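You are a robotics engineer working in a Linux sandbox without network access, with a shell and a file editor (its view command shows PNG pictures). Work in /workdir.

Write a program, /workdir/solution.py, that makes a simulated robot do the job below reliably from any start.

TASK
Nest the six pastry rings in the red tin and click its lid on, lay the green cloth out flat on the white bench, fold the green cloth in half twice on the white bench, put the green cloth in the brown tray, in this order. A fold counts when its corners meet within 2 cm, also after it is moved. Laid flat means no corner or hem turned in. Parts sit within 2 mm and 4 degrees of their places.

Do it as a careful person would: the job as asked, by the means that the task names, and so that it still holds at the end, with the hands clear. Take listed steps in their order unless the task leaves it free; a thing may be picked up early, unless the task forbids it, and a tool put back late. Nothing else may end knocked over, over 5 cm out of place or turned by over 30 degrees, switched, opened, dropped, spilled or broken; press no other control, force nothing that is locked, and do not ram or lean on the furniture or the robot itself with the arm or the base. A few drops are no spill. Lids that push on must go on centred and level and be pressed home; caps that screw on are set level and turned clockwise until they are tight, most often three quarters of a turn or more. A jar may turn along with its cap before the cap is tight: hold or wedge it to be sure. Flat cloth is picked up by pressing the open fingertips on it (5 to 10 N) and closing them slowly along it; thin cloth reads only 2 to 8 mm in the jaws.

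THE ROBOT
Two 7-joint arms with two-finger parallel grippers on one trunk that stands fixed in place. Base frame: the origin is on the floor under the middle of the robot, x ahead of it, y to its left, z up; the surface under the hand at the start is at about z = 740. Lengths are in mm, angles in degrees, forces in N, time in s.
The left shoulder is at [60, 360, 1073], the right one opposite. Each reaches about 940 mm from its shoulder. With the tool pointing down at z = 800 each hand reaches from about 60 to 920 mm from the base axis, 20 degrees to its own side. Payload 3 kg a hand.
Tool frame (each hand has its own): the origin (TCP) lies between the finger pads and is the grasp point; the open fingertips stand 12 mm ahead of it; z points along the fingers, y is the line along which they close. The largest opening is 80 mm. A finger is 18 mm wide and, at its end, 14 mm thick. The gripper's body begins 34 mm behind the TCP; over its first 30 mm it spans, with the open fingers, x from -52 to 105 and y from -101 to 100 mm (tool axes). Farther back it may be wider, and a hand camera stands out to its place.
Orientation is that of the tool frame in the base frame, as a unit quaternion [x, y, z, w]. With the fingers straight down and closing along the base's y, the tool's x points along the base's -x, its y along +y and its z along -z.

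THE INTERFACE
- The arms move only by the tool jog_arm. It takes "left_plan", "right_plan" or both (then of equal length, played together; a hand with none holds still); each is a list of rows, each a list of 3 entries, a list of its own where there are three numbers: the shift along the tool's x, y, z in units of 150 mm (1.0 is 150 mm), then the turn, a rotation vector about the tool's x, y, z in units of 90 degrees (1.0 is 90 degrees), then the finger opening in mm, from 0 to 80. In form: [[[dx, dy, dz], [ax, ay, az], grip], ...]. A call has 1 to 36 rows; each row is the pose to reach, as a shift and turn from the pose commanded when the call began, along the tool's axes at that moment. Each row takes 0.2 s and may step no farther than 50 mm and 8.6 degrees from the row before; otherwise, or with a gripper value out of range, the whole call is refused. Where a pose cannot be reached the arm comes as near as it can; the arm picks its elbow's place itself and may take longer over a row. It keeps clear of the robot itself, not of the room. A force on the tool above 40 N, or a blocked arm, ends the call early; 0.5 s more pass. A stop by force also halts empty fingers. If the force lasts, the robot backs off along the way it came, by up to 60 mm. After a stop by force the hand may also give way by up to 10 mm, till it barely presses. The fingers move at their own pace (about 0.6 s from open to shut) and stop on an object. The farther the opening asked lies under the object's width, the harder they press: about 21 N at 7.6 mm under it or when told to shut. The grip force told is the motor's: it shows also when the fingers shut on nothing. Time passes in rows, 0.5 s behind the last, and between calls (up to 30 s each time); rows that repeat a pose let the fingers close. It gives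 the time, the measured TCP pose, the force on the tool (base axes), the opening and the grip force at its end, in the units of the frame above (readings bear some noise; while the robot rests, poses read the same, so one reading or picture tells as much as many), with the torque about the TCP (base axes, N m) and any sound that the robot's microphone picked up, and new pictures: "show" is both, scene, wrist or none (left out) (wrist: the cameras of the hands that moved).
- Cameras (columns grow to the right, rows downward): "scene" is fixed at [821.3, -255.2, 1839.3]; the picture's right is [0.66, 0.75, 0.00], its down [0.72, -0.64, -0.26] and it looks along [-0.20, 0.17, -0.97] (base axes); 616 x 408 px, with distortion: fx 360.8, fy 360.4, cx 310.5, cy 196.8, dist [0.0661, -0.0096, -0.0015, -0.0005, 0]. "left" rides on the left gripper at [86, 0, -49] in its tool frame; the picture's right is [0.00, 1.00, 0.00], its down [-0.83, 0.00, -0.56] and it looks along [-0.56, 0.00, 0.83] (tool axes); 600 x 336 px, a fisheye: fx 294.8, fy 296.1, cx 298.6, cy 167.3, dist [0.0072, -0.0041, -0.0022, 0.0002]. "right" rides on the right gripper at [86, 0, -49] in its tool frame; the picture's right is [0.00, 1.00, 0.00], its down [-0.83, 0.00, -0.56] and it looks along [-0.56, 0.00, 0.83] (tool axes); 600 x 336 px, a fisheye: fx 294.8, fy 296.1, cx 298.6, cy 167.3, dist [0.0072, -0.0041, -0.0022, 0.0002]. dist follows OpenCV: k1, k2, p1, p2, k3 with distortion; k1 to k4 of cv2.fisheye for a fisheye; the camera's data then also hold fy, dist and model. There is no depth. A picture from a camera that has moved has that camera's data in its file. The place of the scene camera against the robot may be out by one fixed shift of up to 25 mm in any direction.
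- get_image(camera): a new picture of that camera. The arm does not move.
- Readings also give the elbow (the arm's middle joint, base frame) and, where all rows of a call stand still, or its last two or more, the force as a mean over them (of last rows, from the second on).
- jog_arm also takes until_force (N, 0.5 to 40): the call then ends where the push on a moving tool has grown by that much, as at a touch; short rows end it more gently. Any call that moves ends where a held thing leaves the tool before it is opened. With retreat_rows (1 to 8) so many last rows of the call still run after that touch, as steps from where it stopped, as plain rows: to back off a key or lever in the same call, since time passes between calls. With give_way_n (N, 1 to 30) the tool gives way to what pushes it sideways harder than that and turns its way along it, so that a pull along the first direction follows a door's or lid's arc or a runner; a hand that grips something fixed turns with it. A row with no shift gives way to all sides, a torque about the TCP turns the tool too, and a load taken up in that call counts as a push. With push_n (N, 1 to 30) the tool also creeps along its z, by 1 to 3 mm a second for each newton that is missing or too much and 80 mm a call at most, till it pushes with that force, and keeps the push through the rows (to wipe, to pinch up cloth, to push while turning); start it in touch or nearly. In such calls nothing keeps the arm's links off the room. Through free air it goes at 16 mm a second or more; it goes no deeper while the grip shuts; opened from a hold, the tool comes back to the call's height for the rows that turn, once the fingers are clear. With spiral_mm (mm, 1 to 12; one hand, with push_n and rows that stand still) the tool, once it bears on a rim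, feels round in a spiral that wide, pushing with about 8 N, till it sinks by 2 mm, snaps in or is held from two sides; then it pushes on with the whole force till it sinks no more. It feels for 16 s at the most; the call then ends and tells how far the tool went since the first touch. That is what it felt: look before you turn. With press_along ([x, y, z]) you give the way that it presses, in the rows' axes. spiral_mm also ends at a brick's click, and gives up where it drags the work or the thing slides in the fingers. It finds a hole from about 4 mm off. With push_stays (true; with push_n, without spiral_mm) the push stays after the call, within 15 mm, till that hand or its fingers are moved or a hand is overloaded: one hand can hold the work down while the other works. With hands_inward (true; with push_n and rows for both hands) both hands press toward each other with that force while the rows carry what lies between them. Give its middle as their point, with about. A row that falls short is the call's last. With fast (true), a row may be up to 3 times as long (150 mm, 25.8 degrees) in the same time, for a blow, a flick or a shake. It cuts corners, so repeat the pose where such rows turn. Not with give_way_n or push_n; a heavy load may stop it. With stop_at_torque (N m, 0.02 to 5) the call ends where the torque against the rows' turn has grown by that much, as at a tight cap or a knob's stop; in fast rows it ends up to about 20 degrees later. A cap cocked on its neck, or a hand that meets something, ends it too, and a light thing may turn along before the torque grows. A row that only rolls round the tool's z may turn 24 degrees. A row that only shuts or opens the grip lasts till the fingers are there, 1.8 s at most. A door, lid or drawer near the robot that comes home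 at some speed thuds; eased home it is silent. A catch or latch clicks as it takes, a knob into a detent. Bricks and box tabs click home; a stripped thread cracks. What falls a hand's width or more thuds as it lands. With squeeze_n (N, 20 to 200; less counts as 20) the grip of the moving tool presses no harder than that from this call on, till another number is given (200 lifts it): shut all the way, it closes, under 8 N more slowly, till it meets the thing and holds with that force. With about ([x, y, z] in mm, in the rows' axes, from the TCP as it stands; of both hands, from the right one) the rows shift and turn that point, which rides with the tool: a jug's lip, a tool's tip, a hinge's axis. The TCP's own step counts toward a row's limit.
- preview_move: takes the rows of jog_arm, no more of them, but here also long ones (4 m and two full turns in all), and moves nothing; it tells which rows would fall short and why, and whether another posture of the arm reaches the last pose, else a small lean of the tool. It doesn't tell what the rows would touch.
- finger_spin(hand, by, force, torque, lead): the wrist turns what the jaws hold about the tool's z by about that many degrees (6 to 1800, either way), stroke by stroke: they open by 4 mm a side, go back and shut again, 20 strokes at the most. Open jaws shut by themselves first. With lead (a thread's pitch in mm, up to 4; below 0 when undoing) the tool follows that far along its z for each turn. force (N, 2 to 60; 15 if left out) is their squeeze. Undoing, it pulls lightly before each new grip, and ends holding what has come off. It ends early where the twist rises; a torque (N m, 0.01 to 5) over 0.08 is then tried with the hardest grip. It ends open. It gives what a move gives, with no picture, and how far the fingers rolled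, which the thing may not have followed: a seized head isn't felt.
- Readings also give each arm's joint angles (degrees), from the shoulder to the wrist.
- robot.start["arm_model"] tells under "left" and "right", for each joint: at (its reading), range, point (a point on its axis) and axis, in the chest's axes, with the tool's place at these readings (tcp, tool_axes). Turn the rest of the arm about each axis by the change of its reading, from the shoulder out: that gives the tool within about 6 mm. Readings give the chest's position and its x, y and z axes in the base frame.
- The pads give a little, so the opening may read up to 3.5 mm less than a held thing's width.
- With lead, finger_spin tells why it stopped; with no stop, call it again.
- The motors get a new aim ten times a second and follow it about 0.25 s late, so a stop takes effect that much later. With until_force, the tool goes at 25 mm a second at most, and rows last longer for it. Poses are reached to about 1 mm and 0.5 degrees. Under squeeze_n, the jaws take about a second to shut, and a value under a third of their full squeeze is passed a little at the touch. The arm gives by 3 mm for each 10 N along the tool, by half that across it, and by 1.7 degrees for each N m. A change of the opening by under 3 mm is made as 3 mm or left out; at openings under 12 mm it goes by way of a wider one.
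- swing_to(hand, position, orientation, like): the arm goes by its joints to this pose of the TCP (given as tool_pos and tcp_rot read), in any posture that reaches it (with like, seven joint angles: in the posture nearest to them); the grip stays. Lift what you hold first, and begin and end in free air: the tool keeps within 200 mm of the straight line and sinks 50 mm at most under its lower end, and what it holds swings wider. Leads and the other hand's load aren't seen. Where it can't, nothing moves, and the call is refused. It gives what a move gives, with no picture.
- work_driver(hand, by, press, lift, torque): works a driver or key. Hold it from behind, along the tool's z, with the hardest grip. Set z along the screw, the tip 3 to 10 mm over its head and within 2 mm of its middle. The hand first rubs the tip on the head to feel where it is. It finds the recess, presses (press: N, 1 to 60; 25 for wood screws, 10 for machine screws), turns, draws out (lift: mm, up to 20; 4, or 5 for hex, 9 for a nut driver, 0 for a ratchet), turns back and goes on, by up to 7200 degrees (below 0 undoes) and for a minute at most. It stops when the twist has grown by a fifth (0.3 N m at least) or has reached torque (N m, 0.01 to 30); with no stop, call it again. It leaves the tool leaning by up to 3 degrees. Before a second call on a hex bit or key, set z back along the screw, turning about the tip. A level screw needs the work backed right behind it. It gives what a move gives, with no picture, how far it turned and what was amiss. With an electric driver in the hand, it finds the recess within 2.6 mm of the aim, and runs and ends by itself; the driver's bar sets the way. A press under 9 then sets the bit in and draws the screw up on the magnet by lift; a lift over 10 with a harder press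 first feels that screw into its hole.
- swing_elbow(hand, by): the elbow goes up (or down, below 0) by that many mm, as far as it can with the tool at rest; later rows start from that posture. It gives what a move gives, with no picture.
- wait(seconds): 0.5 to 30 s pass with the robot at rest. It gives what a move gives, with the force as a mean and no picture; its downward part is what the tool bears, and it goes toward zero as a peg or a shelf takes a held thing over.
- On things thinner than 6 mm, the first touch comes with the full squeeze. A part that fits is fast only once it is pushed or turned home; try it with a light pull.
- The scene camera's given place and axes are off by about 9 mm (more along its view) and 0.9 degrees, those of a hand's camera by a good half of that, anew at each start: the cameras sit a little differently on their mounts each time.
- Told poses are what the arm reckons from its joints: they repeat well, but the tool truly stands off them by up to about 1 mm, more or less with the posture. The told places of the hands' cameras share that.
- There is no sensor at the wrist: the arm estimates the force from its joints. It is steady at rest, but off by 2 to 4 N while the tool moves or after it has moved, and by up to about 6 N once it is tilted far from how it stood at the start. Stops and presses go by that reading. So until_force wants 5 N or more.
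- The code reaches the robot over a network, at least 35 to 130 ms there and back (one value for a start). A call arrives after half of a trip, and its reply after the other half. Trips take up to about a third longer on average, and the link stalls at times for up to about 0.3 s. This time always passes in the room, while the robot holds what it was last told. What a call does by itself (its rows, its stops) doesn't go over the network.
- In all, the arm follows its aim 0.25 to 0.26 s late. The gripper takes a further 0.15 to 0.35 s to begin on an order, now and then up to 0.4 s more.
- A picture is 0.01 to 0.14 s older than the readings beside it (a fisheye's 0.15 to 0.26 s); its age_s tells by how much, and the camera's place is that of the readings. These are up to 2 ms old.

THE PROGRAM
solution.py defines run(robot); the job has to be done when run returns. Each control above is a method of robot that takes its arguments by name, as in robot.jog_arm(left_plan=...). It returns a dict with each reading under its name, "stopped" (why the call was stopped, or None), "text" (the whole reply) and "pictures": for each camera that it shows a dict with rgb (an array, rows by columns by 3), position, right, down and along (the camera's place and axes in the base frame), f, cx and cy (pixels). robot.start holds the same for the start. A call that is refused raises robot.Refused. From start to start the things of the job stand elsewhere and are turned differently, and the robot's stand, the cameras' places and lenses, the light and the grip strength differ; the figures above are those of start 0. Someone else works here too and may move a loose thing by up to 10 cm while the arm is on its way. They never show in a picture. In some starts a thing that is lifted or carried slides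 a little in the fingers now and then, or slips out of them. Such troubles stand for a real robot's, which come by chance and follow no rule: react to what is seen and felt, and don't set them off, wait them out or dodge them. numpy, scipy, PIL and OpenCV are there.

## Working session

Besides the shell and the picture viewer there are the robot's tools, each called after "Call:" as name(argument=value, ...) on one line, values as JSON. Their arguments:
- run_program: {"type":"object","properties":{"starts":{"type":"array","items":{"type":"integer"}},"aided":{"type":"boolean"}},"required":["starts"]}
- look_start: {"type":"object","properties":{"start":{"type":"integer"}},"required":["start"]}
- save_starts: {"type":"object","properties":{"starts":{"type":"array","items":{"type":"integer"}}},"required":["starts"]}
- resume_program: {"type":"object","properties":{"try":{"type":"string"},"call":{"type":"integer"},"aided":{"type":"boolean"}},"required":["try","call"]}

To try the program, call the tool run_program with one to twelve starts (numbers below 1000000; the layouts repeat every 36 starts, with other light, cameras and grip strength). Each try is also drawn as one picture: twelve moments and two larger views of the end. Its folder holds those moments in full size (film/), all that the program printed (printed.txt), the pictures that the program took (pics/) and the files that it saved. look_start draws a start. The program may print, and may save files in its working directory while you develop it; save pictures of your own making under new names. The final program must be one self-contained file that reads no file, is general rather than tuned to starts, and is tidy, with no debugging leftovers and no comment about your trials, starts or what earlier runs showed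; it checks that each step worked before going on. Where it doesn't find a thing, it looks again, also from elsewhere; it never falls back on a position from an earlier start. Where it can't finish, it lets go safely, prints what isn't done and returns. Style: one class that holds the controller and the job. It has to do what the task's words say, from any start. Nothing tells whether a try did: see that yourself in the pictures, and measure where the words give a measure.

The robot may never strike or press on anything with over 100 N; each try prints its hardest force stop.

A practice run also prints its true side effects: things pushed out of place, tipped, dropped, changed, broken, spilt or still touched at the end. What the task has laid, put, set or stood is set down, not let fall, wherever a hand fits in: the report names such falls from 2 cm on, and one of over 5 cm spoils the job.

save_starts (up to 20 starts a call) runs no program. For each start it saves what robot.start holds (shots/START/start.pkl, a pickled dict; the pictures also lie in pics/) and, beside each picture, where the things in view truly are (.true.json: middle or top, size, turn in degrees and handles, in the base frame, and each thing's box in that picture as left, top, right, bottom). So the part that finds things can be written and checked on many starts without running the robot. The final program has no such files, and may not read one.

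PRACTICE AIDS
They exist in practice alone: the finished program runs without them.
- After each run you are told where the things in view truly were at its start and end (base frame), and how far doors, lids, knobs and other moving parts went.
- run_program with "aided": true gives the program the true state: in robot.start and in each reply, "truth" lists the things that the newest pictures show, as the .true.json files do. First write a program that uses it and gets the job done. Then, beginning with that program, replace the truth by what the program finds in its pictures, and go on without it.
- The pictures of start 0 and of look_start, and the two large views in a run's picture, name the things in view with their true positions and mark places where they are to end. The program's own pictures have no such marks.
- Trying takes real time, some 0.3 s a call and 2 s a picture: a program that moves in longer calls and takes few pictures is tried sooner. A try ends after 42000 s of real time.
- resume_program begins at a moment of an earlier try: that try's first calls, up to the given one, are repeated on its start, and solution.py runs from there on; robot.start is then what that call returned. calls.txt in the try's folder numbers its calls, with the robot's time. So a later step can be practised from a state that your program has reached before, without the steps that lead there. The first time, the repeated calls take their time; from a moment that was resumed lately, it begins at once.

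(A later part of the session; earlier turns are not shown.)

```bash
cd /workdir; cat src/10_head.py; cat src/70_fold.py
```

```text
"""Nest the pastry rings, close the tin, then spread, fold and stow the cloth.

Lengths are in mm and angles in degrees, in the robot's base frame.  A pose is
[x, y, z, yaw, tilt, roll]: all angles zero is the tool pointing down with its
camera on the robot's side, and a positive tilt raises the camera's side.
"""
from collections import namedtuple
from contextlib import suppress
from itertools import combinations, cycle
from types import SimpleNamespace

import cv2
import numpy as np
from scipy.ndimage import gaussian_filter1d, minimum_filter1d
from scipy.optimize import least_squares
from scipy.spatial.transform import Rotation

LEFT, RIGHT = "left", "right"
HANDS = (LEFT, RIGHT)
SIDE = {LEFT: 1, RIGHT: -1}
OTHER = {LEFT: RIGHT, RIGHT: LEFT}
DOWN = np.diag([-1.0, 1.0, -1.0])
UP = np.array([0.0, 0.0, 1.0])

BENCH_Z = 740.0
TIP = 12.0                  # fingertips ahead of the TCP
FINGER = 14.0               # the thickness of a fingertip
CAMERA = np.array([86.0, 0.0, -49.0])       # a hand's camera, in its tool frame
TILTS = (0, 10, 19, 27)     # a leaning hand reaches farther
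TIN_FLOOR = 3.0
LID_SEAT = 10.0             # the closed lid's lower edge above the bench
KNOB_TOP = 49.0
KNOB = 22.0
PATIENCE = 3000.0           # s, after which no new attempt at the cloth is begun
DEEPEST = 555.0             # how far beyond the bench's near edge a hand stays clear of the wall
SAFE_Z = 880.0              # a hand at this height clears all that lies on the bench

LENGTH, BREADTH = 490.0, 350.0      # of the cloth
DIAGONAL = float(np.hypot(LENGTH, BREADTH))
PRESS_Z = BENCH_Z + TIP     # the TCP when the fingertips touch the bench
CORNER_GRIPS = ((34.0, 46.0), (42.0, 60.0), (56.0, 76.0))   # distances from a corner's tip, and openings
CORNER_DEPTH, CORNER_OPENING = CORNER_GRIPS[0]
INSET = CORNER_DEPTH / np.sqrt(2)       # how far a pinch at a corner is from its hems
RUN_UP = 95.0               # how far the hands go while the end of a hanging cloth lands
LEAST_GAP = 1.3             # between fingers that hold cloth
RIDGE, RIDGE_OPENING = 52.5, 74.0   # a ridge for a fold is pinched up so far from the hem, with this opening
CURLS = (17.5, -1.0)        # for each fold, what the cloth's curl below the fingers adds when it is ironed open
CREEPS = ((-11, -8), (-11, -6, 0, -17))     # for each fold, how far onward of its aim each layer ends, lowest first
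MEETING = 20.0              # how far apart the corners of a fold may lie
CLOSE = 150.0               # the camera's height for a close look at a corner
LEVEL, RISING = (9.0, 4.5), (7.0, 11.0)     # a hand's first and last pitch as it smooths cloth, or opens a flap
HEM_Y = 128.0               # where the open end of the halved cloth is to lie
# For each fold its stages: how far short of their end and how high the hands go, then how widely they look.
PAGE_TURNS = (((((175, 246), (165, 150)), 80), (((108, 118), (48, 58)), 45), (((14, 24),), 45), (((0, 14),), 0)),
              ((((163, 34), (96, 72), (38, 44)), 45), (((6, 24),), 45), (((0, 20),), 0)))
SCOOP_PIN = (28.0, 30.0)    # where the folded cloth is pinned, from its far side and from its right side
TRAY = (320.0, 250.0)
TRAY_FLOOR_Z, TRAY_RIM_Z = BENCH_Z + 4, BENCH_Z + 30

CELL = 2.0                  # maps of the bench: rows along x, columns along y
MAP_ORIGIN = np.array([150.0, -760.0])
MAP_SHAPE = (460, 720)

# Hue range and least saturation of each colour, after white balance.
COLOURS = {
    "teal": (168, 205, 0.25), "pink": (322, 352, 0.22), "orange": (11, 29, 0.42),
    "yellow": (33, 58, 0.30), "green": (90, 142, 0.17), "purple": (238, 300, 0.17),
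    "red": (349, 372, 0.26), "brown": (0, 34, 0.19), "cloth": (115, 182, 0.14),
}
# Colour, radius and height of the round things; for the tin, of its red band.
ROUND = {
    "teal": ("teal", 11.4, 30.0), "pink": ("pink", 14.8, 30.0),
    "orange": ("orange", 18.3, 30.0), "yellow": ("yellow", 21.8, 30.0),
    "green": ("green", 25.3, 30.0), "purple": ("purple", 28.8, 30.0),
    "lid": ("red", 36.4, 28.4), "tin": ("red", 36.1, 10.3),
}
RINGS = ("teal", "pink", "orange", "yellow", "green", "purple")

# Both hands at once: their middle, the heading of the line from the right hand to the left,
# their distance, how far each is turned toward the other, and how far both lean about the line.
Pair = namedtuple("Pair", "x y z line span left_toe right_toe pitch", defaults=(90.0, 90.0, 0.0))


class Failed(Exception):
    """A step of the job could not be done."""


# ---------------------------------------------------------------- geometry

def unit(v):
    v = np.asarray(v, float)
    return v / np.maximum(np.linalg.norm(v, axis=-1, keepdims=True), 1e-9)


def heading(v):
    return float(np.degrees(np.arctan2(v[1], v[0])))


def direction(angle):
    return np.array([np.cos(np.radians(angle)), np.sin(np.radians(angle))])


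def across(v):
    """The plane vector v turned a quarter turn to the left."""
    return np.array([-v[1], v[0]])


def wrap(angle, period=360.0):
    return (angle + period / 2) % period - period / 2


def pose_at(xy, z, yaw=0.0, tilt=0.0, roll=0.0):
    return np.array([xy[0], xy[1], z, yaw, tilt, roll], float)


def raised(pose, z):
    return np.r_[pose[:2], z, pose[3:]]


def shifted(pose, by):
    return pose + np.r_[by, np.zeros(6 - len(by))]


def tool_axes(pose):
    """The tool's axes in the base frame, as columns."""
    (sa, sb, sc), (ca, cb, cc) = np.sin(np.radians(pose[3:])), np.cos(np.radians(pose[3:]))
    return np.array([[ca * cb, ca * sb * sc - sa * cc, ca * sb * cc + sa * sc],
                     [sa * cb, sa * sb * sc + ca * cc, sa * sb * cc - ca * sc],
                     [-sb, cb * sc, cb * cc]]) @ DOWN


def turned(pose, pivot, angle):
    """A pose leaned by an angle about a level axis through its TCP."""
    turn = Rotation.from_rotvec(np.r_[pivot, 0.0] * angle, degrees=True).as_matrix()
    yaw, tilt, roll = Rotation.from_matrix(turn @ tool_axes(pose) @ DOWN).as_euler("ZYX", degrees=True)
    return np.r_[pose[:3], pose[3] + wrap(yaw - pose[3]), tilt, roll]


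def underside(pose):
    """The height of the lowest corner of the gripper's body."""
    body = np.array([[x, y, -34.0] for x in (-52, 105) for y in (-100, 100)])
    return pose[2] + (body @ tool_axes(pose)[2]).min()


# ---------------------------------------------------------------- pictures

def lens_angle(shot, theta):
    k, t2 = shot.dist, theta * theta
    return theta * (1 + t2 * (k[0] + t2 * (k[1] + t2 * (k[2] + t2 * k[3]))))


def project(shot, points):
    """Pixels at which a hand camera sees points."""
    local = (np.asarray(points, float) - shot.eye) @ shot.axes.T
    radial = np.maximum(np.hypot(local[..., 0], local[..., 1]), 1e-9)
    scale = lens_angle(shot, np.minimum(np.arctan2(radial, local[..., 2]), 1.6)) / radial
    return local[..., :2] * scale[..., None] * shot.focal + shot.centre


def unproject(shot, pixels, z):
    """Where the rays through pixels meet the level z."""
    plane = (np.asarray(pixels, float) - shot.centre) / shot.focal
    seen = np.maximum(np.linalg.norm(plane, axis=-1), 1e-9)
    theta = seen
    for _ in range(4):
        theta = theta + seen - lens_angle(shot, theta)
    rays = np.concatenate([plane * (np.sin(theta) / seen)[..., None],
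                           np.cos(theta)[..., None]], axis=-1) @ shot.axes
    return shot.eye + rays * ((z - shot.eye[2]) / np.minimum(rays[..., 2:], -1e-3))


def sample(image, pixels, outside=0.0):
    """An image's values at pixels, interpolated."""
    flat = np.asarray(pixels, np.float32).reshape(-1, 2)
    rows = np.resize(flat, (-(-len(flat) // 512), 512, 2))
    values = cv2.remap(image, rows, None, cv2.INTER_LINEAR,
                       borderMode=cv2.BORDER_CONSTANT, borderValue=outside)
    return values.ravel()[:len(flat)].reshape(np.shape(pixels)[:-1])


def blurred(image, sigma):
    return cv2.GaussianBlur(image, (0, 0), sigma)


def correct_mount(shot, offset):
    """Applies a calibration: the mount's shift and turn, and how far blur moves an edge."""
    shot.eye = shot.told_eye + offset[:3] @ shot.told_axes
    shot.axes = Rotation.from_rotvec(offset[3:6], degrees=True).as_matrix() @ shot.told_axes
    shot.fringe = offset[6]


def bench_tint(rgb):
    """The colour cast of a picture that shows mostly bench."""
    pixels = rgb[20:240:4, 60:-60:4].reshape(-1, 3).astype(np.float32) + 1
    pixels = pixels[pixels.mean(axis=1) > np.percentile(pixels.mean(axis=1), 55)]
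    return np.median(pixels / pixels.mean(axis=1, keepdims=True), axis=0)


def make_shot(picture, hand, pose, gap, tint, offset):
    """A hand camera's picture, white-balanced, with its geometry and blind spots."""
    rgb = blurred(picture["rgb"].astype(np.float32), 0.7) / tint
    hsv = cv2.cvtColor((rgb / 255).astype(np.float32), cv2.COLOR_RGB2HSV)
    light = (picture["rgb"] / (255 * tint)).astype(np.float32) ** 2.2
    shot = SimpleNamespace(
        purity=blurred(np.ptp(light, axis=2), 0.7) * 400,
        hand=hand, pose=pose, hue=hsv[..., 0], saturation=hsv[..., 1],
        chroma=np.ptp(rgb, axis=2).astype(np.float32), grey=rgb.mean(axis=2).astype(np.float32),
        told_eye=np.array(picture["position"], float),
        told_axes=np.array([picture["right"], picture["down"], picture["along"]], float),
        focal=np.array([picture["f"], picture["fy"]]), dist=picture["dist"],
        centre=np.array([picture["cx"], picture["cy"]]), masks={}, lookups={})
    correct_mount(shot, offset)
    blind = np.zeros(shot.hue.shape, np.uint8)
    for side in (-1, 1):
        finger = np.array([[x, side * (gap / 2 + y), z] for x in (-11, 11)
                           for y, z in ((0, 13), (15, 13), (0, -14), (20, -6), (42, -34))])
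        hull = cv2.convexHull(project(shot, pose[:3] + finger @ tool_axes(pose).T).astype(np.int32))
        cv2.fillConvexPoly(blind, hull, 1)
    blind = cv2.dilate(blind, np.ones((3, 3), np.uint8), iterations=5 if offset.any() else 16)
    rows, columns = np.indices(blind.shape)
    blind[np.hypot(columns - shot.centre[0], rows - shot.centre[1]) > 305] = 1
    shot.visible = (1 - blind).astype(np.float32)
    return shot


def colour_mask(shot, colour):
    if colour not in shot.masks:
        low, high, saturation = COLOURS[colour]
        if colour in RINGS and shot.eye[2] > BENCH_Z + 200:     # from afar, thin walls look paler
            saturation *= 0.6
        mask = ((shot.hue - low) % 360 < high - low) & (shot.saturation > saturation)
        shot.masks[colour] = (mask & (shot.chroma > 5)).astype(np.float32)
    return shot.masks[colour]


def to_cells(xy):
    """Map pixels (column, row) of places on the bench."""
    return ((np.asarray(xy)[..., :2] - MAP_ORIGIN) / CELL)[..., ::-1]


def to_bench(cells):
    return np.asarray(cells, float)[..., ::-1] * CELL + MAP_ORIGIN


def map_of(shot, image, z=BENCH_Z + 2):
    """An image of a shot, laid out on the bench's map."""
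    if z not in shot.lookups:
        xy = to_bench(np.indices(MAP_SHAPE)[::-1].transpose(1, 2, 0))
        shot.lookups[z] = project(shot, np.dstack([xy, np.full(MAP_SHAPE, z)])).astype(np.float32)
    return cv2.remap(image, shot.lookups[z], None, cv2.INTER_LINEAR)


def disc(size):
    return cv2.getStructuringElement(cv2.MORPH_ELLIPSE, (size, size))


# ---------------------------------------------------------------- round things

def label(name):
    return name + " ring" if name in RINGS else name


def width(name):
    """How wide a thing is where it is held."""
    return KNOB if name == "lid" else 2 * ROUND[name][1]


def hold_height(name):
    """The TCP above the foot of a held thing."""
    return 47.0 if name == "lid" else 32.0


def close_views(grasp):
    """Poses above a grasp, to either side, from which the camera sees the thing's wall well."""
    axes = tool_axes(grasp)
    behind = np.linalg.norm((axes @ CAMERA)[:2])
    aside = np.sqrt(max(0.0, (84 + 1.2 * grasp[4]) ** 2 - behind ** 2))
    return [shifted(grasp, side * axes[:, 1] + 48 * UP) for side in {-aside, aside}]


def sight(shot, point):
    """The level direction in which a camera sees a point."""
    return unit((point - shot.eye) * [1, 1, 0])


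def cross_bearings(shots, readings, point=None):
    """A vector, and the error along the line of sight that its readings in several shots share."""
    sights = [sight(shot, readings[0] if point is None else point) for shot in shots]
    terms = np.vstack([np.c_[np.eye(3), along] for along in sights])
    solution = np.linalg.lstsq(terms, np.ravel(readings), rcond=None)[0]
    return np.r_[solution[:2], readings[0][2]], solution[3]


def outline(shot, name, foot, axis=UP):
    """Points on a round thing's silhouette, from its foot, and their normals in the picture."""
    _, radius, height = ROUND[name]
    first = unit(np.cross(axis, [0.3, 1.0, 0.7]))
    angles = np.linspace(0, 2 * np.pi, 64, endpoint=False)[:, None]
    radial = np.cos(angles) * first + np.sin(angles) * np.cross(axis, first)
    view = shot.eye - foot
    along = view @ axis
    facing = radial @ view > radius
    on_foot = facing if along > 0 else ~facing
    on_top = ~facing if along > height else facing
    if 0 < along <= height:
        on_foot = on_top = facing
    if name == "tin":
        on_top = np.zeros_like(facing)
    nested = name in RINGS and abs(foot[2] - BENCH_Z - TIN_FLOOR) < 1e-6
    if nested:                              # the tin hides the lower part of the wall
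        on_foot = np.zeros_like(facing)
    points = [radial[on_foot] * radius, radial[on_top] * radius + axis * height]
    tangents = [np.cross(axis, radial[on_foot]), np.cross(axis, radial[on_top])]
    level = view - along * axis
    if np.linalg.norm(level) > radius + 1:
        cosine = radius / np.linalg.norm(level)
        steps = np.arange(17.5 if nested else 2.5, height - 1, 3.0)[:, None]
        for side in (-1, 1):
            edge = cosine * unit(level) + side * np.sqrt(1 - cosine ** 2) * np.cross(axis, unit(level))
            points.append(edge * radius + steps * axis)
            tangents.append(np.tile(axis, (len(steps), 1)))
    points, tangents = np.vstack(points), np.vstack(tangents)
    pixels = project(shot, foot + points)
    normals = unit(project(shot, foot + points + 0.2 * tangents) - pixels)[:, ::-1] * [1, -1]
    outward = pixels - project(shot, foot + axis * height / 2)
    return points, normals * np.sign((normals * outward).sum(axis=1))[:, None]


def find_edges(shot, name, foot, axis=UP, reach=4.0):
    """Pairs a thing's silhouette with the edges of its colour in the picture."""
    points, normals = outline(shot, name, foot, axis)
    if len(points) < 8:
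        return SimpleNamespace(points=points[:0], normals=normals[:0], pixels=normals[:0], seen=0)
    pixels = project(shot, foot + points)
    steps = np.arange(-reach - 3, reach + 3.1, 0.5)
    lines = pixels[:, None] + steps[:, None] * normals[:, None]
    seen = sample(shot.visible, lines[:, [len(steps) // 2 - 6, len(steps) // 2 + 6]]).min(axis=1) > 0.9
< truncated lines 338-389 >
...an, [0.0]), axis=-1).reshape(-1, 3)
    fits = []
    for index in 1 + np.argsort(-stats[1:, cv2.CC_STAT_AREA])[:5]:
        guess = np.r_[unproject(shot, centres[index], z + height / 2)[:2], z]
        if stats[index, cv2.CC_STAT_AREA] < 30 or np.linalg.norm(guess - shot.eye) > 850:
            continue
        points, normals = outline(shot, name, guess)
        if len(points) < 8:
            continue
        pixels = project(shot, guess + grid[:, None] + points[::2])
        margin = max(1.2, 0.6 * (span[1] - span[0]) * shot.focal[0] / np.linalg.norm(guess - shot.eye))
        score = (sample(mask, pixels - margin * normals[::2])
                 * (1 - sample(mask, pixels + margin * normals[::2], 1.0))).sum(axis=1)
        fit = fit_round(shot, name, guess + grid[np.argmax(score)], reaches=(3 * margin + 2, 3, 2))
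        if name == "tin" and sample(mask, project(shot, fit.foot + 20 * UP)) > 0.5:
            continue
        if fit.match > 0.45:
            fits.append(fit)
    return sorted(fits, key=lambda fit: -fit.match)


def best_supported(fits):
    """Of fits from several pictures, the one that most agree with; None if there are none."""
    return max(fits, default=None, key=lambda fit: fit.match + sum(
        other.match * other.count for other in fits if np.linalg.norm(other.foot - fit.foot) < 20))


def detect_lying(shot, name):
    """The best fit of a ring that lies on its side, or None."""
    colour, radius, height = ROUND[name]
    mask = (colour_mask(shot, colour) * shot.visible).astype(np.uint8)
    _, _, stats, centres = cv2.connectedComponentsWithStats(cv2.dilate(mask, np.ones((5, 5), np.uint8)))
    fits = []
    for index in 1 + np.argsort(-stats[1:, cv2.CC_STAT_AREA])[:2]:
        middle = unproject(shot, centres[index], BENCH_Z + radius)
        if stats[index, cv2.CC_STAT_AREA] > 80 and np.linalg.norm(middle - shot.eye) < 600:
            for angle in range(0, 180, 20):
                axis = np.r_[direction(angle), 0.0]
                fits.append(fit_round(shot, name, middle - axis * height / 2, axis=axis, hinges=[UP],
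                                      reaches=(12, 6, 3, 2)))
    return max((fit for fit in fits if fit.match > 0.65), key=lambda fit: fit.match, default=None)


def hide_round(shot, name, foot, axis):
    """Marks what a round thing covers in a picture as not visible."""
    hull = cv2.convexHull(project(shot, foot + outline(shot, name, foot, axis)[0]).astype(np.int32))
    cv2.fillConvexPoly(shot.visible, hull, 0.0)
    cv2.polylines(shot.visible, [hull], True, 0.0, 5)


def adjust_mounts(shots, places, offsets):
    """Refines the cameras' mounts and the things' places together, from many views."""
    names, hands = list(places), sorted({shot.hand for shot in shots})
    prior = np.tile([0.1] * 3 + [1.0] * 4, len(hands))
    x = np.r_[np.ravel([offsets[hand] for hand in hands]), np.ravel([places[n][:2] for n in names])]

    def unpack(x):
        mounts = dict(zip(hands, x[:len(prior)].reshape(-1, 7)))
        for shot in shots:
            correct_mount(shot, mounts[shot.hand])
        return mounts, {n: np.r_[xy, BENCH_Z] for n, xy in zip(names, x[len(prior):].reshape(-1, 2))}

    def errors(x):
        feet = unpack(x)[1]
        return np.concatenate([edge_errors(shot, edges, feet[name]) for shot, name, edges in pairs]
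                              + [prior * x[:len(prior)], 0.01 * (x - first)])

    for slack in (25, 6):
        feet, pairs, first = unpack(x)[1], [], x.copy()
        for shot in shots:
            for name in names:
                fit = fit_round(shot, name, feet[name], reaches=(12, 4, 2))
                if fit.match > 0.6 and name != "tin" and np.linalg.norm(fit.foot - feet[name]) < slack:
                    pairs.append((shot, name, find_edges(shot, name, fit.foot, reach=2)))
        result = least_squares(errors, x, loss="soft_l1", f_scale=0.5, max_nfev=30, x_scale="jac")
        x = result.x
    return unpack(x)

    # ------------------------------------------------------------ folding and stowing the cloth

    def hem_poses(self, fold, tips, forward, inside=22.0, height=0.0):
        """Poses that close square to a hem, so far on from its corners and so far inside them.

        They lean as the reach calls for, and high above the bench they keep the wrists apart.
        """
        def best(hand):
            xy = tips[hand] + forward * fold.onward + inside * inward(fold.line, hand, 90)
            poses = [turned(pose_at(xy, PRESS_Z + height, fold.line - 90 - SIDE[hand] * 90, tilt), direction(180),
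                            SIDE[hand] * np.clip(height / 5 - 16, 0, 15)) for tilt in (-8, 0, 8, 16, -16, 24, 30)]
            return max(poses, key=lambda pose: min(6, self.slack(hand, pose), self.slack(hand, shifted(pose, 30 * fold.onward))))

        return {hand: best(hand) for hand in HANDS}

    def plan_fold(self, points, number):
        """The corners that are taken for a fold, and those onto which they go; None if out of reach.

        The first fold goes to the left, and its hem is drawn nearer as the cloth is lifted.
        The second fold goes toward the robot.
        """
        line, way = (90.0, -1) if number else (180.0, 1)
        taken, base = (side_corners(points, line, side) for side in (way, -way))
        onward = unit(sum(base[hand] - taken[hand] for hand in HANDS))
        hem_y = HEM_Y - 0.5 * max(0, (taken[RIGHT][0] + base[RIGHT][0]) / 2 - 785)
        fold = SimpleNamespace(
            number=number, line=line + wrap(heading(way * onward) + 90 - line), way=way, onward=onward,
            points=points, taken=taken, base=base, drawn=0 if number else max(0, base[RIGHT][1] - hem_y))
        stations = self.hem_poses(fold, taken, RIDGE), self.hem_poses(fold, base, -fold.drawn - 95)
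        return fold if all(self.is_free(pose[:2]) and self.slack(hand, pose) > 3
                           for poses in stations for hand, pose in poses.items()) else None

    def inspect(self, points, side, expected=None):
        """Looks closely at the cloth's near (1) or far (-1) left corner; gives stacks of tips that it may well have."""
        tip = side_corners(points, 90.0, side)[LEFT]
        yaw, corners = wrap(fit_rectangle(points).axis, 90) - 90 + 45 * side, []
        expected = np.array([[*tip, BENCH_Z]]) if expected is None else expected
        self.park(RIGHT)
        self.grip[LEFT] = 80.0
        for turn, slope in ((80, 0.55), (180, 0.35), (-80, 0.55)):
            pose = pose_at(tip + slope * CLOSE * direction(yaw + turn), BENCH_Z + CLOSE, yaw, 27)
            pose = self.lean(LEFT, shifted(pose, -tool_axes(pose) @ CAMERA))
            with suppress(Failed):
                corners.append(corner_near(self.look_from(LEFT, pose, pose[2]), tip, direction(yaw), 35))
        if len(corners) < 2:
            raise Failed("a corner of the cloth is not where it should be")
        moved = drift(corners[0], expected)
        return likely_stacks(corners, expected + moved * (np.linalg.norm(moved) > 25))

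    def follow(self, fold, shots, stacks, side, reach):
        """Stacks of tips at the rear (1) or front (-1) corners, shifted to where pictures show them."""
        shifts = {}
        for hand, shot in shots.items():
            with suppress(Failed):
                way = inward(fold.line, hand, 90 - 45 * side)
                shifts[hand] = drift(corner_near(shot, apex(stacks[hand][:, :2], way), way, reach), stacks[hand])
        if not shifts:
            raise Failed("the corners of the cloth are not where they should be")
        return {hand: stacks[hand] + shifts.get(hand, sum(shifts.values())) for hand in HANDS}

    def fold_over(self, fold, taken, base):
        """Pinches up a ridge along one hem, turns that half over like a page, and irons the hem open.

        It is given the stacks of tips for each hand, and gives those that should result.  The first fold's
        upper layer is set a little toward the robot, as it will take the shorter way round the second fold.
        """
        def poses(short, height, inside=-1):
            """The hands' poses, as far apart as they are, when the hem would come so far short of its goal."""
            goals = {hand: base[hand].mean(axis=0)[:2] for hand in HANDS}
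            shift = np.mean([goals[hand] - starts[hand] for hand in watching], axis=0) + aside
            places = {hand: held[hand] + shift for hand in HANDS}
            places = {hand: xy + ((goals[hand] - xy) @ fold.onward - flaps[hand]) * fold.onward for hand, xy in places.items()}
            return self.hem_poses(fold, places, -short, inside, height)

        watching, aside = HANDS[:2 - fold.number], (0 if fold.number else 6.5) * direction(fold.line)
        shots = self.hover(self.hem_poses(fold, fold.taken, RIDGE), fold.points, RIDGE_OPENING)
        taken = self.follow(fold, shots, taken, fold.way, 25)
        tips = {hand: apex(taken[hand][:, :2], inward(fold.line, hand, 90 - 45 * fold.way)) for hand in HANDS}
        self.pinch(self.hem_poses(fold, tips, RIDGE), dict.fromkeys(HANDS, fold.onward))
        held = {hand: self.pose(hand)[:2] for hand in HANDS}
        starts = {hand: taken[hand].mean(axis=0)[:2] for hand in HANDS}
        flaps = {hand: (held[hand] - starts[hand]) @ fold.onward + CURLS[fold.number] for hand in HANDS}
        base = {hand: base[hand] - np.r_[fold.drawn * fold.onward, 0] for hand in HANDS}
        for steps, reach in PAGE_TURNS[fold.number]:
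            stations = [poses(*step) for step in steps]
            self.check_hold(HANDS, self.move({hand: [station[hand] for station in stations] for hand in HANDS}, speed=80, dwell=3))
            if reach:
                base = self.follow(fold, {hand: self.shoot(hand) for hand in watching}, base, -fold.way, reach)
        self.fingers(HANDS, 15, 30, 40, 40)
        self.lift_hands(HANDS, 50)
        for behind, pitches in ((50, RISING), (5, LEVEL)):
            self.iron(poses(behind, 0, 4), fold.onward, pitches)
        self.cloth = sum(base.values()).mean(axis=0)[:2] / 2 - (BREADTH if fold.number else LENGTH) / 4 * fold.onward
        return {hand: stacked(base[hand], taken[hand], fold.onward, aside, CREEPS[fold.number]) for hand in watching}

    def halve(self, points, number, near, far):
        """Makes the first or the second fold, given the stacks of tips on the cloth's left; gives those to expect."""
        fold = self.plan_fold(points, number)
        if fold is None:
            raise Failed("the cloth is out of reach")
        taken, base = ({hand: np.array([[*tips[hand], BENCH_Z + 4 + 4 * number]]) for hand in HANDS}
                       for tips in (fold.taken, fold.base))
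        if number:
            return self.fold_over(fold, {**taken, LEFT: far}, {**base, LEFT: near})
        return self.fold_over(fold, taken, {LEFT: near, RIGHT: far})

    def fold_twice(self, points):
        """Folds the flat cloth twice; gives its outline, unless the corners do not seem to meet.

        The less time is left for another attempt, the less sure of that it has to be.
        """
        stacks = [self.inspect(points, side) for side in (1, -1)]
        for number in (0, 1):
            expected = self.halve(points, number, *(stack.mean(axis=0) for stack in stacks))
            points = self.see_cloth()
            stacks = [self.inspect(points, SIDE[hand], tips) for hand, tips in expected.items()]
            chance = lies_folded(points, number + 1) * min(np.mean(breadth_of(stack) < MEETING) for stack in stacks)
            if chance < np.interp(PATIENCE - self.state["clock"], (200, 600, 2000), (0, 0.4, 0.7)):
                raise Failed("the corners of the cloth do not meet")
        if chance < 0.4:
            print("Not done well: the corners of the folded cloth seem to lie over 2 cm apart.")
        return points

    def fold_cloth(self):
        """Spreads the cloth and folds it twice, anew if a fold turns out badly; gives its outline."""
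        for afresh in cycle((False, False, True)):
            points = self.spread(afresh)
            with suppress(Failed):
                return self.fold_twice(points)
            self.put_down()

    def scoop(self, tip, line):
        """With the right hand, pins the folded cloth near its closed corner and pushes the far crease up against the pin."""
        back, opening = direction(line + 90), 46.0

        def over(tip):
            return pose_at(tip + (SCOOP_PIN[0] - opening / 2) * back + SCOOP_PIN[1] * direction(line), PRESS_Z, line)

        self.grip[RIGHT] = opening
        shot = self.look_from(RIGHT, self.lean(RIGHT, raised(over(tip), 840)))
        tip = corner_near(shot, tip, inward(line, RIGHT, 135), 30, BENCH_Z + 8).tip
        self.touch_down({RIGHT: turned(over(tip), across(back), -4)})
        self.rub({RIGHT: 0.0}, {RIGHT: back}, -12)
        self.check_hold([RIGHT], not self.state["stopped"])

    def draw_in(self, points):
        """Takes the folded cloth at its closed corner, where all layers hang together, and draws it over the tray's rim."""
        self.scoop(*far_right_corner(points))
        start = self.pose(RIGHT)[:2]
        end = self.tray.middle + closed_corner(self.tray.axis)
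        for steps in (((0.03, 70), (0.4, 70)), ((0.7, 66), (0.9, 40), (1.0, 15))):
            path = [self.lean(RIGHT, pose_at(start + share * (end - start), PRESS_Z + height, self.tray.axis))
                    for share, height in steps]
            self.check_hold([RIGHT], self.go(RIGHT, *path, speed=70))
        self.cloth = self.tray.middle

    def free_right_hand(self):
        self.fingers([RIGHT], 14, 26, 26)
        self.go(RIGHT, shifted(self.pose(RIGHT), np.r_[10 * direction(self.tray.axis - 90), 8]), speed=40)
        self.lift_hands([RIGHT])

    def stow(self, points):
        """Sets the tray corner to corner with the folded cloth and draws that into it."""
        for _ in range(5):
            middle, line = fit_rectangle(points).middle, far_right_corner(points)[1]
            if max(depth_in(self.tray.corners, xy) for xy in points) < 0:
                self.slide_tray(middle + 3.4 * closed_corner(line), line)
                points = self.see_cloth()
            with suppress(Failed):
                self.draw_in(points)
            self.free_right_hand()
            points = self.see_cloth(330, TRAY_FLOOR_Z + 5)
            if not measures(fit_rectangle(points, snap=0), LENGTH / 2 - 9, BREADTH / 2, 30):
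                break
            if min(depth_in(self.tray.corners, xy) for xy in points) > 3:
                return
        raise Failed("the cloth does not come to lie neatly in the tray")

    def cloth_to_tray(self):
        """Folds the cloth and puts it in the tray; begins again if it comes undone on the way."""
        for _ in range(2):
            with suppress(Failed):
                return self.stow(self.fold_cloth())
            self.slide_tray(*self.tray_home)
        return self.stow(self.fold_cloth())
```

```bash
cd /workdir; cat src/60_cloth.py
```

```text
    # ------------------------------------------------------------ seeing the cloth

    def cloth_outline(self, shots, z=BENCH_Z + 2):
        """The cloth's outline in some pictures, and the points at which their view cuts it off."""
        mask, seen = colour_map(shots, "cloth", z)
        mask[:, int(to_cells([0, self.left_edge - 15])[0]):] = 0
        points = border(mask)
        if points is None:
            return None, []
        clear = cv2.erode(seen.astype(np.uint8), disc(9)).astype(np.float32)
        return points, points[sample(clear, to_cells(points)) < 0.5]

    def see_cloth(self, height=450.0, z=BENCH_Z + 2):
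        """The whole outline of the cloth as it lies, with the hands off it."""
        spots = [self.cloth] + [self.work + [dx, dy] for dy in (0, -350, 300) for dx in (-100, 150)]
        for xy in spots:
            shots = []
            for _ in range(4):
                hand = RIGHT if xy[1] < 130 else LEFT
                self.park(OTHER[hand])
                self.grip[hand] = 80.0
                shots.append(self.look_from(hand, self.view_pose(hand, xy, height)))
                points, cut = self.cloth_outline(shots, z)
                if points is None:
                    break
                self.cloth = points.mean(axis=0)
                if not len(cut) or len(shots) == 4:
                    return points
                xy = (self.cloth + nearest(cut, cut.mean(axis=0))) / 2
        raise Failed("the cloth is not found")

    def is_free(self, xy):
        """Whether fingers can press here: on the bench, clear of the tin and of the tray's rim."""
        return (10 < xy[0] - self.near_edge < DEEPEST + 20 and abs(depth_in(self.tray.corners, xy)) > 28
                and np.linalg.norm(xy - self.places["tin"][:2]) > 90)

    # ------------------------------------------------------------ handling the cloth

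    def pinch_pose(self, hand, xy, yaw, best_tilt=0.0):
        """A pose within reach that has both fingertips on the bench, either side of a line along the yaw."""
        middle = self.bearing(hand, xy) - SIDE[hand] * 45
        yaw = middle + wrap(yaw - middle)
        return max((pose_at(xy, PRESS_Z, yaw, tilt) for tilt in (best_tilt, 0, 8, -8, 16, -15, 24)),
                   key=lambda pose: min(self.slack(hand, pose), self.slack(hand, raised(pose, 840)), 10))

    def corner_pose(self, hand, corner, depth=CORNER_DEPTH):
        return self.pinch_pose(hand, corner.tip + depth * corner.inward, heading(corner.inward))

    def can_pinch(self, hand, corner):
        pose = self.corner_pose(hand, corner)
        return self.is_free(pose[:2]) and self.slack(hand, pose) > 3

    def pair_poses(self, pair):
        poses = {}
        for hand, toe in ((LEFT, pair.left_toe), (RIGHT, pair.right_toe)):
            xy = np.array(pair[:2]) + SIDE[hand] * pair.span / 2 * direction(pair.line)
            pose = pose_at(xy, pair.z, pair.line - 90 - SIDE[hand] * toe, splay(pair.span))
            poses[hand] = turned(pose, direction(pair.line), pair.pitch)
        return poses

    def lean_pair(self, poses):
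        """These poses within reach; the right hand leans away from a left one that leans toward it."""
        left = self.lean(LEFT, poses[LEFT])
        toward = np.degrees(np.arcsin(tool_axes(left)[:2, 2] @ unit((poses[LEFT] - poses[RIGHT])[:2])))
        return {LEFT: left, RIGHT: self.lean(RIGHT, poses[RIGHT], toward if toward > 12 and left[2] > 1000 else 0)}

    def as_held(self, like):
        """A pair like this one, but placed where the hands are."""
        left, right = self.pose(LEFT)[:3], self.pose(RIGHT)[:3]
        return Pair(*(left + right) / 2, 90 + wrap(heading(left - right) - 90), np.linalg.norm((left - right)[:2]), *like[5:])

    def rub(self, openings, pins=None, rock=0.0):
        """Presses the fingertips on the cloth and takes them slowly along it to these openings.

        Given a level direction for each hand, the finger on that side stays where it is and pins
        the cloth, and the hand rocks on it by an angle, which raises the other finger.
        """
        def plan(hand):
            here, now, way = self.pose(hand), min(self.gap(hand), 80), pins[hand] if pins else np.zeros(2)
            side = np.sign(way @ tool_axes(here)[:2, 1])

            def pin(pose, gap):
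                return pose[:3] + tool_axes(pose) @ [0, side * (max(gap, 4) + FINGER) / 2, TIP]

            shares = np.r_[0, 0, 0, np.linspace(0, 1, count), 1, 1]
            gaps = now + shares * (openings[hand] - now)
            poses = [turned(here, across(way), rock * share) for share in shares]
            poses = [shifted(pose, pin(here, now) - pin(pose, gap)) for pose, gap in zip(poses, np.r_[now, gaps])]
            gaps[:4] = self.grip[hand]
            return [row[:2] + [float(gap)] for row, gap in zip(self.rows(hand, poses), gaps)]

        count = 2 + int(max(abs(self.gap(hand) - openings[hand]) for hand in openings) / (4 if pins else 9))
        for push in ({"push_n": 10.0 if pins else 7.5}, {}, {}):    # fingers that jam go on without the push
            self.jog({hand: plan(hand) for hand in openings}, **push)
            if not self.state["stopped"]:
                break
            self.grip.update({hand: min(self.gap(hand), 80) for hand in openings})
            rock = 0.0
        self.grip.update(openings)

    def touch_down(self, poses):
        """From above these poses, sets the open fingertips on the cloth."""
        def descend(height, **options):
            return self.move({hand: [raised(pose, PRESS_Z + height)] for hand, pose in poses.items()}, **options)

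        if not descend(34, speed=150, dwell=2):
            raise Failed("the hands did not get to the cloth")
        if descend(12, until_force=8):
            descend(-4, speed=10, until_force=5)

    def pinch(self, poses, pins=None):
        self.touch_down(poses)
        bare = [hand for hand in poses if self.pose(hand)[2] < PRESS_Z + 0.9]
        if bare and len(poses) == 1:        # both fingers stand beside the cloth, and would jam on the bench
            self.go(bare[0], raised(self.pose(bare[0]), PRESS_Z + 1.5), dwell=1)
            self.fingers(bare, *np.linspace(self.grip[bare[0]], 0, 7), 0, 0)
        else:
            self.rub(dict.fromkeys(poses, 0.0), pins)
        missed = [hand for hand in poses if not LEAST_GAP < self.gap(hand) < 25]
        if missed:
            self.move({hand: [shifted(self.pose(hand), 6 * UP)] for hand in missed}, speed=40)
            self.fingers(missed, 20, 40, 40)
            self.lift_hands(missed)
            raise Failed("a pinch missed the cloth")

    def pinch_corner(self, hand, corner, grips=CORNER_GRIPS, clear=840.0):
        """Pinches a corner, if need be farther in and wider; gives how far from its tip."""
        for depth, opening in grips:
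            pose = self.corner_pose(hand, corner, depth)
            self.grip[hand] = opening
            self.travel(hand, raised(pose, clear), z=clear)
            with suppress(Failed):
                self.pinch({hand: pose})
                return depth
        raise Failed("a pinch missed the cloth")

    def hover(self, poses, points, opening):
        """Takes both hands above these poses, checks that the cloth still has this outline, and gives their pictures."""
        for hand in sorted(HANDS, key=lambda hand: SIDE[hand] * self.pose(hand)[1]):
            self.grip[hand] = opening
            self.travel(hand, self.lean(hand, raised(shifted(poses[hand], [0, SIDE[hand] * 50]), 880)))
        self.move({hand: [raised(pose, 840)] for hand, pose in poses.items()}, dwell=2)
        shots = {hand: self.shoot(hand) for hand in HANDS}
        if any(has_moved(shot, points) for shot in shots.values()):
            raise Failed("the cloth has been moved")
        return shots

    def lift_hands(self, hands, by=70.0):
        self.move({hand: [self.lean(hand, shifted(self.pose(hand), by * UP))] for hand in hands}, speed=120)

    def holding(self):
        """The hands that hold cloth."""
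        return [hand for hand in HANDS if self.grip[hand] < 5 and self.gap(hand) > LEAST_GAP]

    def check_hold(self, hands, arrived=True):
        if set(hands) - set(self.holding()):
            raise Failed("the cloth slipped")
        if not arrived:
            raise Failed("the hands were held up")

    def move_pair(self, *pairs, **options):
        """Takes both hands through some pairs of poses; tells whether they got there."""
        stations = [self.as_held(pairs[0])]
        for pair in pairs:
            count = 1 + int(abs(pair.line - stations[-1].line) / 12)
            stations += [Pair(*row) for row in np.linspace(stations[-1], pair, count + 1)[1:]]
        poses = [self.lean_pair(self.pair_poses(station)) for station in stations[1:]]
        return self.move({hand: [pose[hand] for pose in poses] for hand in HANDS}, **options)

    def carry_cloth(self, *pairs, stops=False, **options):
        self.check_hold(HANDS, self.move_pair(*pairs, **options) or stops)

    def stretch(self, pair):
        """Goes to a pair's place and takes the hands apart, to its span or until the cloth is taut; gives the span."""
        self.carry_cloth(pair._replace(span=min(self.as_held(pair).span, pair.span - 20) - 15), dwell=2)
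        self.carry_cloth(pair, speed=14, until_force=5, stops=True)
        return self.as_held(pair).span - (15 if self.state["stopped"] else 0)

    def lay(self, end, way, hang):
        """Lays down what hangs this far from both hands, which go forward (1) or back (-1) to the end."""
        def before(distance, height):
            return ahead(end, -way * distance, BENCH_Z + height)

        self.carry_cloth(before(hang + RUN_UP, hang + 45), speed=180, dwell=4, stops=True)
        self.carry_cloth(before(hang + RUN_UP - 30, hang + RUN_UP / 4 - 13), before(hang - 55, hang - 42),
                         before(30, 45), before(0, TIP + 10), speed=120, dwell=1)
        self.cloth = np.array(before(hang / 2, 0)[:2])

    def iron(self, poses, way, pitches=RISING):
        """At each pose one finger pins the cloth, while the other, raised by these pitches, strokes this way."""
        poses = {hand: turned(pose, across(way), -pitches[0]) for hand, pose in poses.items()}
        self.grip.update(dict.fromkeys(poses, 0.0))
        self.move({hand: [raised(pose, PRESS_Z + 48)] for hand, pose in poses.items()}, speed=150, dwell=2)
        self.touch_down(poses)
        self.rub(dict.fromkeys(poses, 80.0), dict.fromkeys(poses, -way), pitches[1] - pitches[0])
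        self.lift_hands(poses, 40)

    def smooth_corners(self):
        """Lets go of two corners and strokes them outward."""
        poses = {hand: shifted(self.pinch_pose(hand, self.pose(hand)[:2], self.pose(hand)[3]), UP) for hand in HANDS}
        self.move({hand: [shifted(pose, 6 * UP), pose] for hand, pose in poses.items()}, speed=20)
        self.fingers(HANDS, 16, 32, 48, 48)
        self.move({hand: [shifted(pose, -14 * direction(pose[3]))] for hand, pose in poses.items()}, speed=30)
        self.lift_hands(HANDS)

    def put_down(self):
        """Lowers whatever cloth the hands hold onto the work place, and frees them."""
        hands = self.holding()
        if any(self.pose(hand)[2] > 830 for hand in hands):
            if len(hands) == 1:
                self.fingers([OTHER[hands[0]]], 40)
                self.park(OTHER[hands[0]])
            poses = {hand: self.pose(hand) for hand in hands}
            shift = self.work - np.mean([pose[:2] for pose in poses.values()], axis=0)
            top = max(900, *(pose[2] for pose in poses.values()))
            self.move({hand: [self.lean(hand, pose_at(pose[:2] + by, z, pose[3]))
                              for by, z in ((0, top), (shift, top), (shift, 790))] for hand, pose in poses.items()})
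            self.cloth = self.work
        self.fingers(HANDS, 20, 40, 40)
        low = [hand for hand in HANDS if self.pose(hand)[2] < SAFE_Z]
        if low:
            self.lift_hands(low, 90)

    # ------------------------------------------------------------ spreading the cloth

    def trail(self, hand, length):
        """Hangs the cloth from a hand and lays its lower end out on the bench; gives where that should be."""
        side, middle = SIDE[hand], np.array([min(self.work[0], 580), np.clip(self.work[1] + 40, -35, 35)])

        def at(offset, height):
            return self.lean(hand, pose_at(middle + [0, side * offset], BENCH_Z + height, -side * 80))

        here = self.pose(hand)
        self.check_hold([hand], self.go(hand, self.lean(hand, raised(here, max(here[2], 860))),
                                        at(-150, length + 20), dwell=4))
        self.check_hold([hand], self.go(hand, at(20, length - 130), at(0.93 * length - 150, 0.31 * length)))
        return middle - [0, side * 70]

    def take_tail(self, hand):
        """The other hand trails the cloth; this one pinches its free end, which is a corner."""
        length, away = DIAGONAL, np.array([0.0, SIDE[hand]])
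        for _ in range(3):
            self.park(hand)
            expected = self.trail(OTHER[hand], length)
            self.grip[hand] = 80.0
            points = self.cloth_outline([self.look_from(hand, self.view_pose(hand, expected, 330))])[0]
            short = 300 if points is None else expected @ away - (points @ away).max()
            if short < 150:
                break
            length -= 0.7 * short
        else:
            raise Failed("the end of the cloth is not found")
        tip = points[np.argmax(points @ away)]
        ends = [corner for corner in find_corners(points) if (tip - corner.tip) @ away < 25
                and corner.inward @ away < -0.3] or [SimpleNamespace(tip=tip, inward=-away, flaw=0)]
        self.pinch_corner(hand, min(ends, key=lambda corner: corner.flaw - corner.tip @ away / 2))

    def take_anywhere(self, points, attempt):
        """Pinches the cloth at what looks most like a corner, on later attempts elsewhere."""
        middle = points.mean(axis=0)
        spots = sorted(find_corners(points), key=lambda corner: 4 * corner.flaw - np.linalg.norm(corner.tip - middle))[:3]
        spots += [SimpleNamespace(tip=xy - [CORNER_DEPTH, 0], inward=direction(0))
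                  for xy in (middle, *(points[::40] + middle) / 2) if depth_in(points, xy) > 20]
        options = [(hand, spot) for spot in spots for hand in [RIGHT if spot.tip[1] < 40 else LEFT]
                   if self.can_pinch(hand, spot)]
        if not options:
            raise Failed("the cloth is out of reach")
        hand, spot = options[attempt % len(options)]
        self.park(OTHER[hand])
        self.pinch_corner(hand, spot, clear=860)

    def hand_over(self, hand):
        """Both hands hold the cloth; the other one lets go, close by this one."""
        other, here = OTHER[hand], self.pose(hand)
        beside = pose_at(here[:2] - [0, SIDE[hand] * 300], here[2] + 90, self.pose(other)[3])
        self.go(other, self.lean(other, beside))
        self.fingers([other], 20, 40, 40)
        self.lift_hands([other])

    def lay_by_diagonal(self, at_corner):
        """From the hold of one hand, finds two opposite corners and lays the cloth down folded between them."""
        end = Pair(min(self.work[0] - 150, self.near_edge + DEEPEST - 400), self.work[1] + 40, 0.0, 90.0, DIAGONAL - 37)
        for turn in range(int(at_corner), 5):
            hand = OTHER[self.holding()[0]]
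            self.take_tail(hand)
            if turn:
                span = self.stretch(ahead(end, 190, BENCH_Z + 380))
                if span > LENGTH - 10 * turn:
                    self.lay(end._replace(span=span), -1, 305)
                    return self.smooth_corners()
            self.hand_over(hand)
            self.check_hold([hand])
        raise Failed("the cloth is tangled")

    def landing(self, edge, over):
        """How the cloth is laid by a long edge: where the hands end, which way they go, and how much hangs from them."""
        toe, way, hang = 90 + 45 * edge.way, -edge.way if over else edge.way, BREADTH - 42
        x = self.work[0] + way * (BREADTH / 2 - (55 if over else INSET))
        x = min(x, self.near_edge + DEEPEST - (hang + RUN_UP if way < 0 else 30))
        y = max(self.work[1], min(75, self.places["tin"][1] - LENGTH / 2 - 145))
        return Pair(x, y, 0.0, 88.0, LENGTH - 58, toe, toe), way, hang

    def can_take(self, edge):
        """Whether both hands can pinch an edge, and then lay the cloth by it."""
        end, way, hang = self.landing(edge, False)
        first = self.pair_poses(ahead(end, -way * (hang + RUN_UP - 30), BENCH_Z + hang))
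        return abs(wrap(edge.line - end.line, 180)) < 58 and all(
            self.can_pinch(hand, edge.corners[hand]) and self.slack(hand, self.lean(hand, first[hand])) > 0
            for hand in HANDS)

    def upper_edge(self, points):
        """Of a cloth folded along its diagonal, the long edge whose hem is seen to run on over the other layer."""
        edges = crossing_edges(points)
        if not edges:
            return None
        spot = edges[0].notch + 30 * np.mean([edge.onward for edge in edges], axis=0)
        hand = RIGHT if spot[1] < 60 else LEFT
        self.park(OTHER[hand])
        shots = [self.look_from(hand, self.view_pose(hand, spot, 170, yaw)) for yaw in (0, -SIDE[hand] * 165)]
        seams = [sum(seam_contrast(shot, edge.notch + 10 * edge.onward, edge.onward) for shot in shots)
                 for edge in edges]
        edge = edges[np.argmax(seams)]
        return edge if (len(edges) > 1 or seams[0] > 0.06) and self.can_take(edge) else None

    def choose_edge(self, points, lays):
        """The long edge to take next, or None, and whether to turn the cloth over by it.

        Corners straighten while they hang free, so the edges are taken by turns.  A corner that
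        lands turned in and stays so lies under the cloth, and can be opened once that is turned
        over.  A hem that was turned in at both holds stays so, and calls for a fresh start.
        """
        share = area(points) / (LENGTH * BREADTH)
        if share < 0.64:
            return (self.upper_edge(points) if share > 0.38 and len(lays) < 2 else None), False
        if len(lays) > 6 or sum(lay.span < LENGTH - 72 for lay in lays[-2:]) == 2:
            return None, False
        edges = [edge for edge in long_edges(points) if self.can_take(edge)]
        if not lays:
            return min(edges, default=None, key=lambda edge: edge.flaw), False
        over = not lays[-1].over and any(lays[-1].way * (corner.tip - points.mean(axis=0))[0] < 0
                                         for corner in turned_corners(points, 11))
        return max(edges, default=None, key=lambda edge: (edge.way == lays[-1].way) == over), over

    def lay_by_edge(self, edge, points, over):
        """Hangs the cloth from the corners of an edge and lays it out, the same side up or turned over."""
        self.hover({hand: self.corner_pose(hand, edge.corners[hand]) for hand in HANDS}, points, CORNER_OPENING)
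        for hand in sorted(HANDS, key=lambda hand: edge.corners[hand].flaw):
            self.pinch_corner(hand, edge.corners[hand])
        self.lift_hands(HANDS, 90)
        end, way, hang = self.landing(edge, over)
        middle = ahead(end, -way * (hang / 2 + 50), BENCH_Z + hang + 80)
        self.carry_cloth(self.as_held(middle)._replace(x=self.work[0], y=self.work[1], z=BENCH_Z + 280, line=edge.line))
        span = self.stretch(middle)
        self.lay(end._replace(span=span), way, hang)
        if over:
            self.fingers(HANDS, 15, 30, 40, 40)
            self.lift_hands(HANDS)
        else:
            self.smooth_corners()
        return SimpleNamespace(way=way, over=over, span=span)

    def open_corner(self, corner):
        """Irons a corner outward, which opens it if it lies turned in on top."""
        hand = RIGHT if corner.tip[1] < self.cloth[1] else LEFT
        self.park(OTHER[hand])
        for inside in (2 * corner.size + 30, max(2 * corner.size - 12, 42))[int(corner.size < 12):]:
            xy = corner.tip - inside * corner.way
            pose = max((self.pinch_pose(hand, xy, heading(corner.way) + turn) for turn in (90, -90)), key=lambda pose: (
                min(self.slack(hand, shifted(pose, 40 * corner.way)), 10), -abs(pose[3] - self.pose(hand)[3])))
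            if self.slack(hand, shifted(pose, 40 * corner.way)) > 0 and self.is_free(xy + 40 * corner.way):
                self.travel(hand, raised(pose, PRESS_Z + 48), z=PRESS_Z + 48)
                self.iron({hand: pose}, corner.way)

    def spread(self, afresh):
        """Works on the cloth, if afresh in any case, until it lies flat along the bench; gives its outline."""
        lays, ironed, mishaps = [], False, 0
        while self.state["clock"] < PATIENCE:
            try:
                at_corner = len(self.holding()) == 1
                if not at_corner:
                    points = self.see_cloth()
                    if turned_corners(points, 6) and not ironed:
                        ironed = True
                        for corner in turned_corners(points, 6):
                            self.open_corner(corner)
                        continue
                    if (lays or not afresh) and lies_flat(points) and self.plan_fold(points, 0):
                        return points
                    edge, over = self.choose_edge(points, lays) if mishaps % 4 < 3 else (None, False)
                    if edge is not None:
                        lays, ironed = lays + [self.lay_by_edge(edge, points, over)], False
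                        continue
                    self.take_anywhere(points, mishaps)
                lays, ironed = [], False
                self.lay_by_diagonal(at_corner)
                mishaps = 0
            except Failed:
                mishaps += 1
                if len(self.holding()) != 1 or mishaps % 3 == 0:
                    self.put_down()
        raise Failed("the cloth does not come to lie flat")
```

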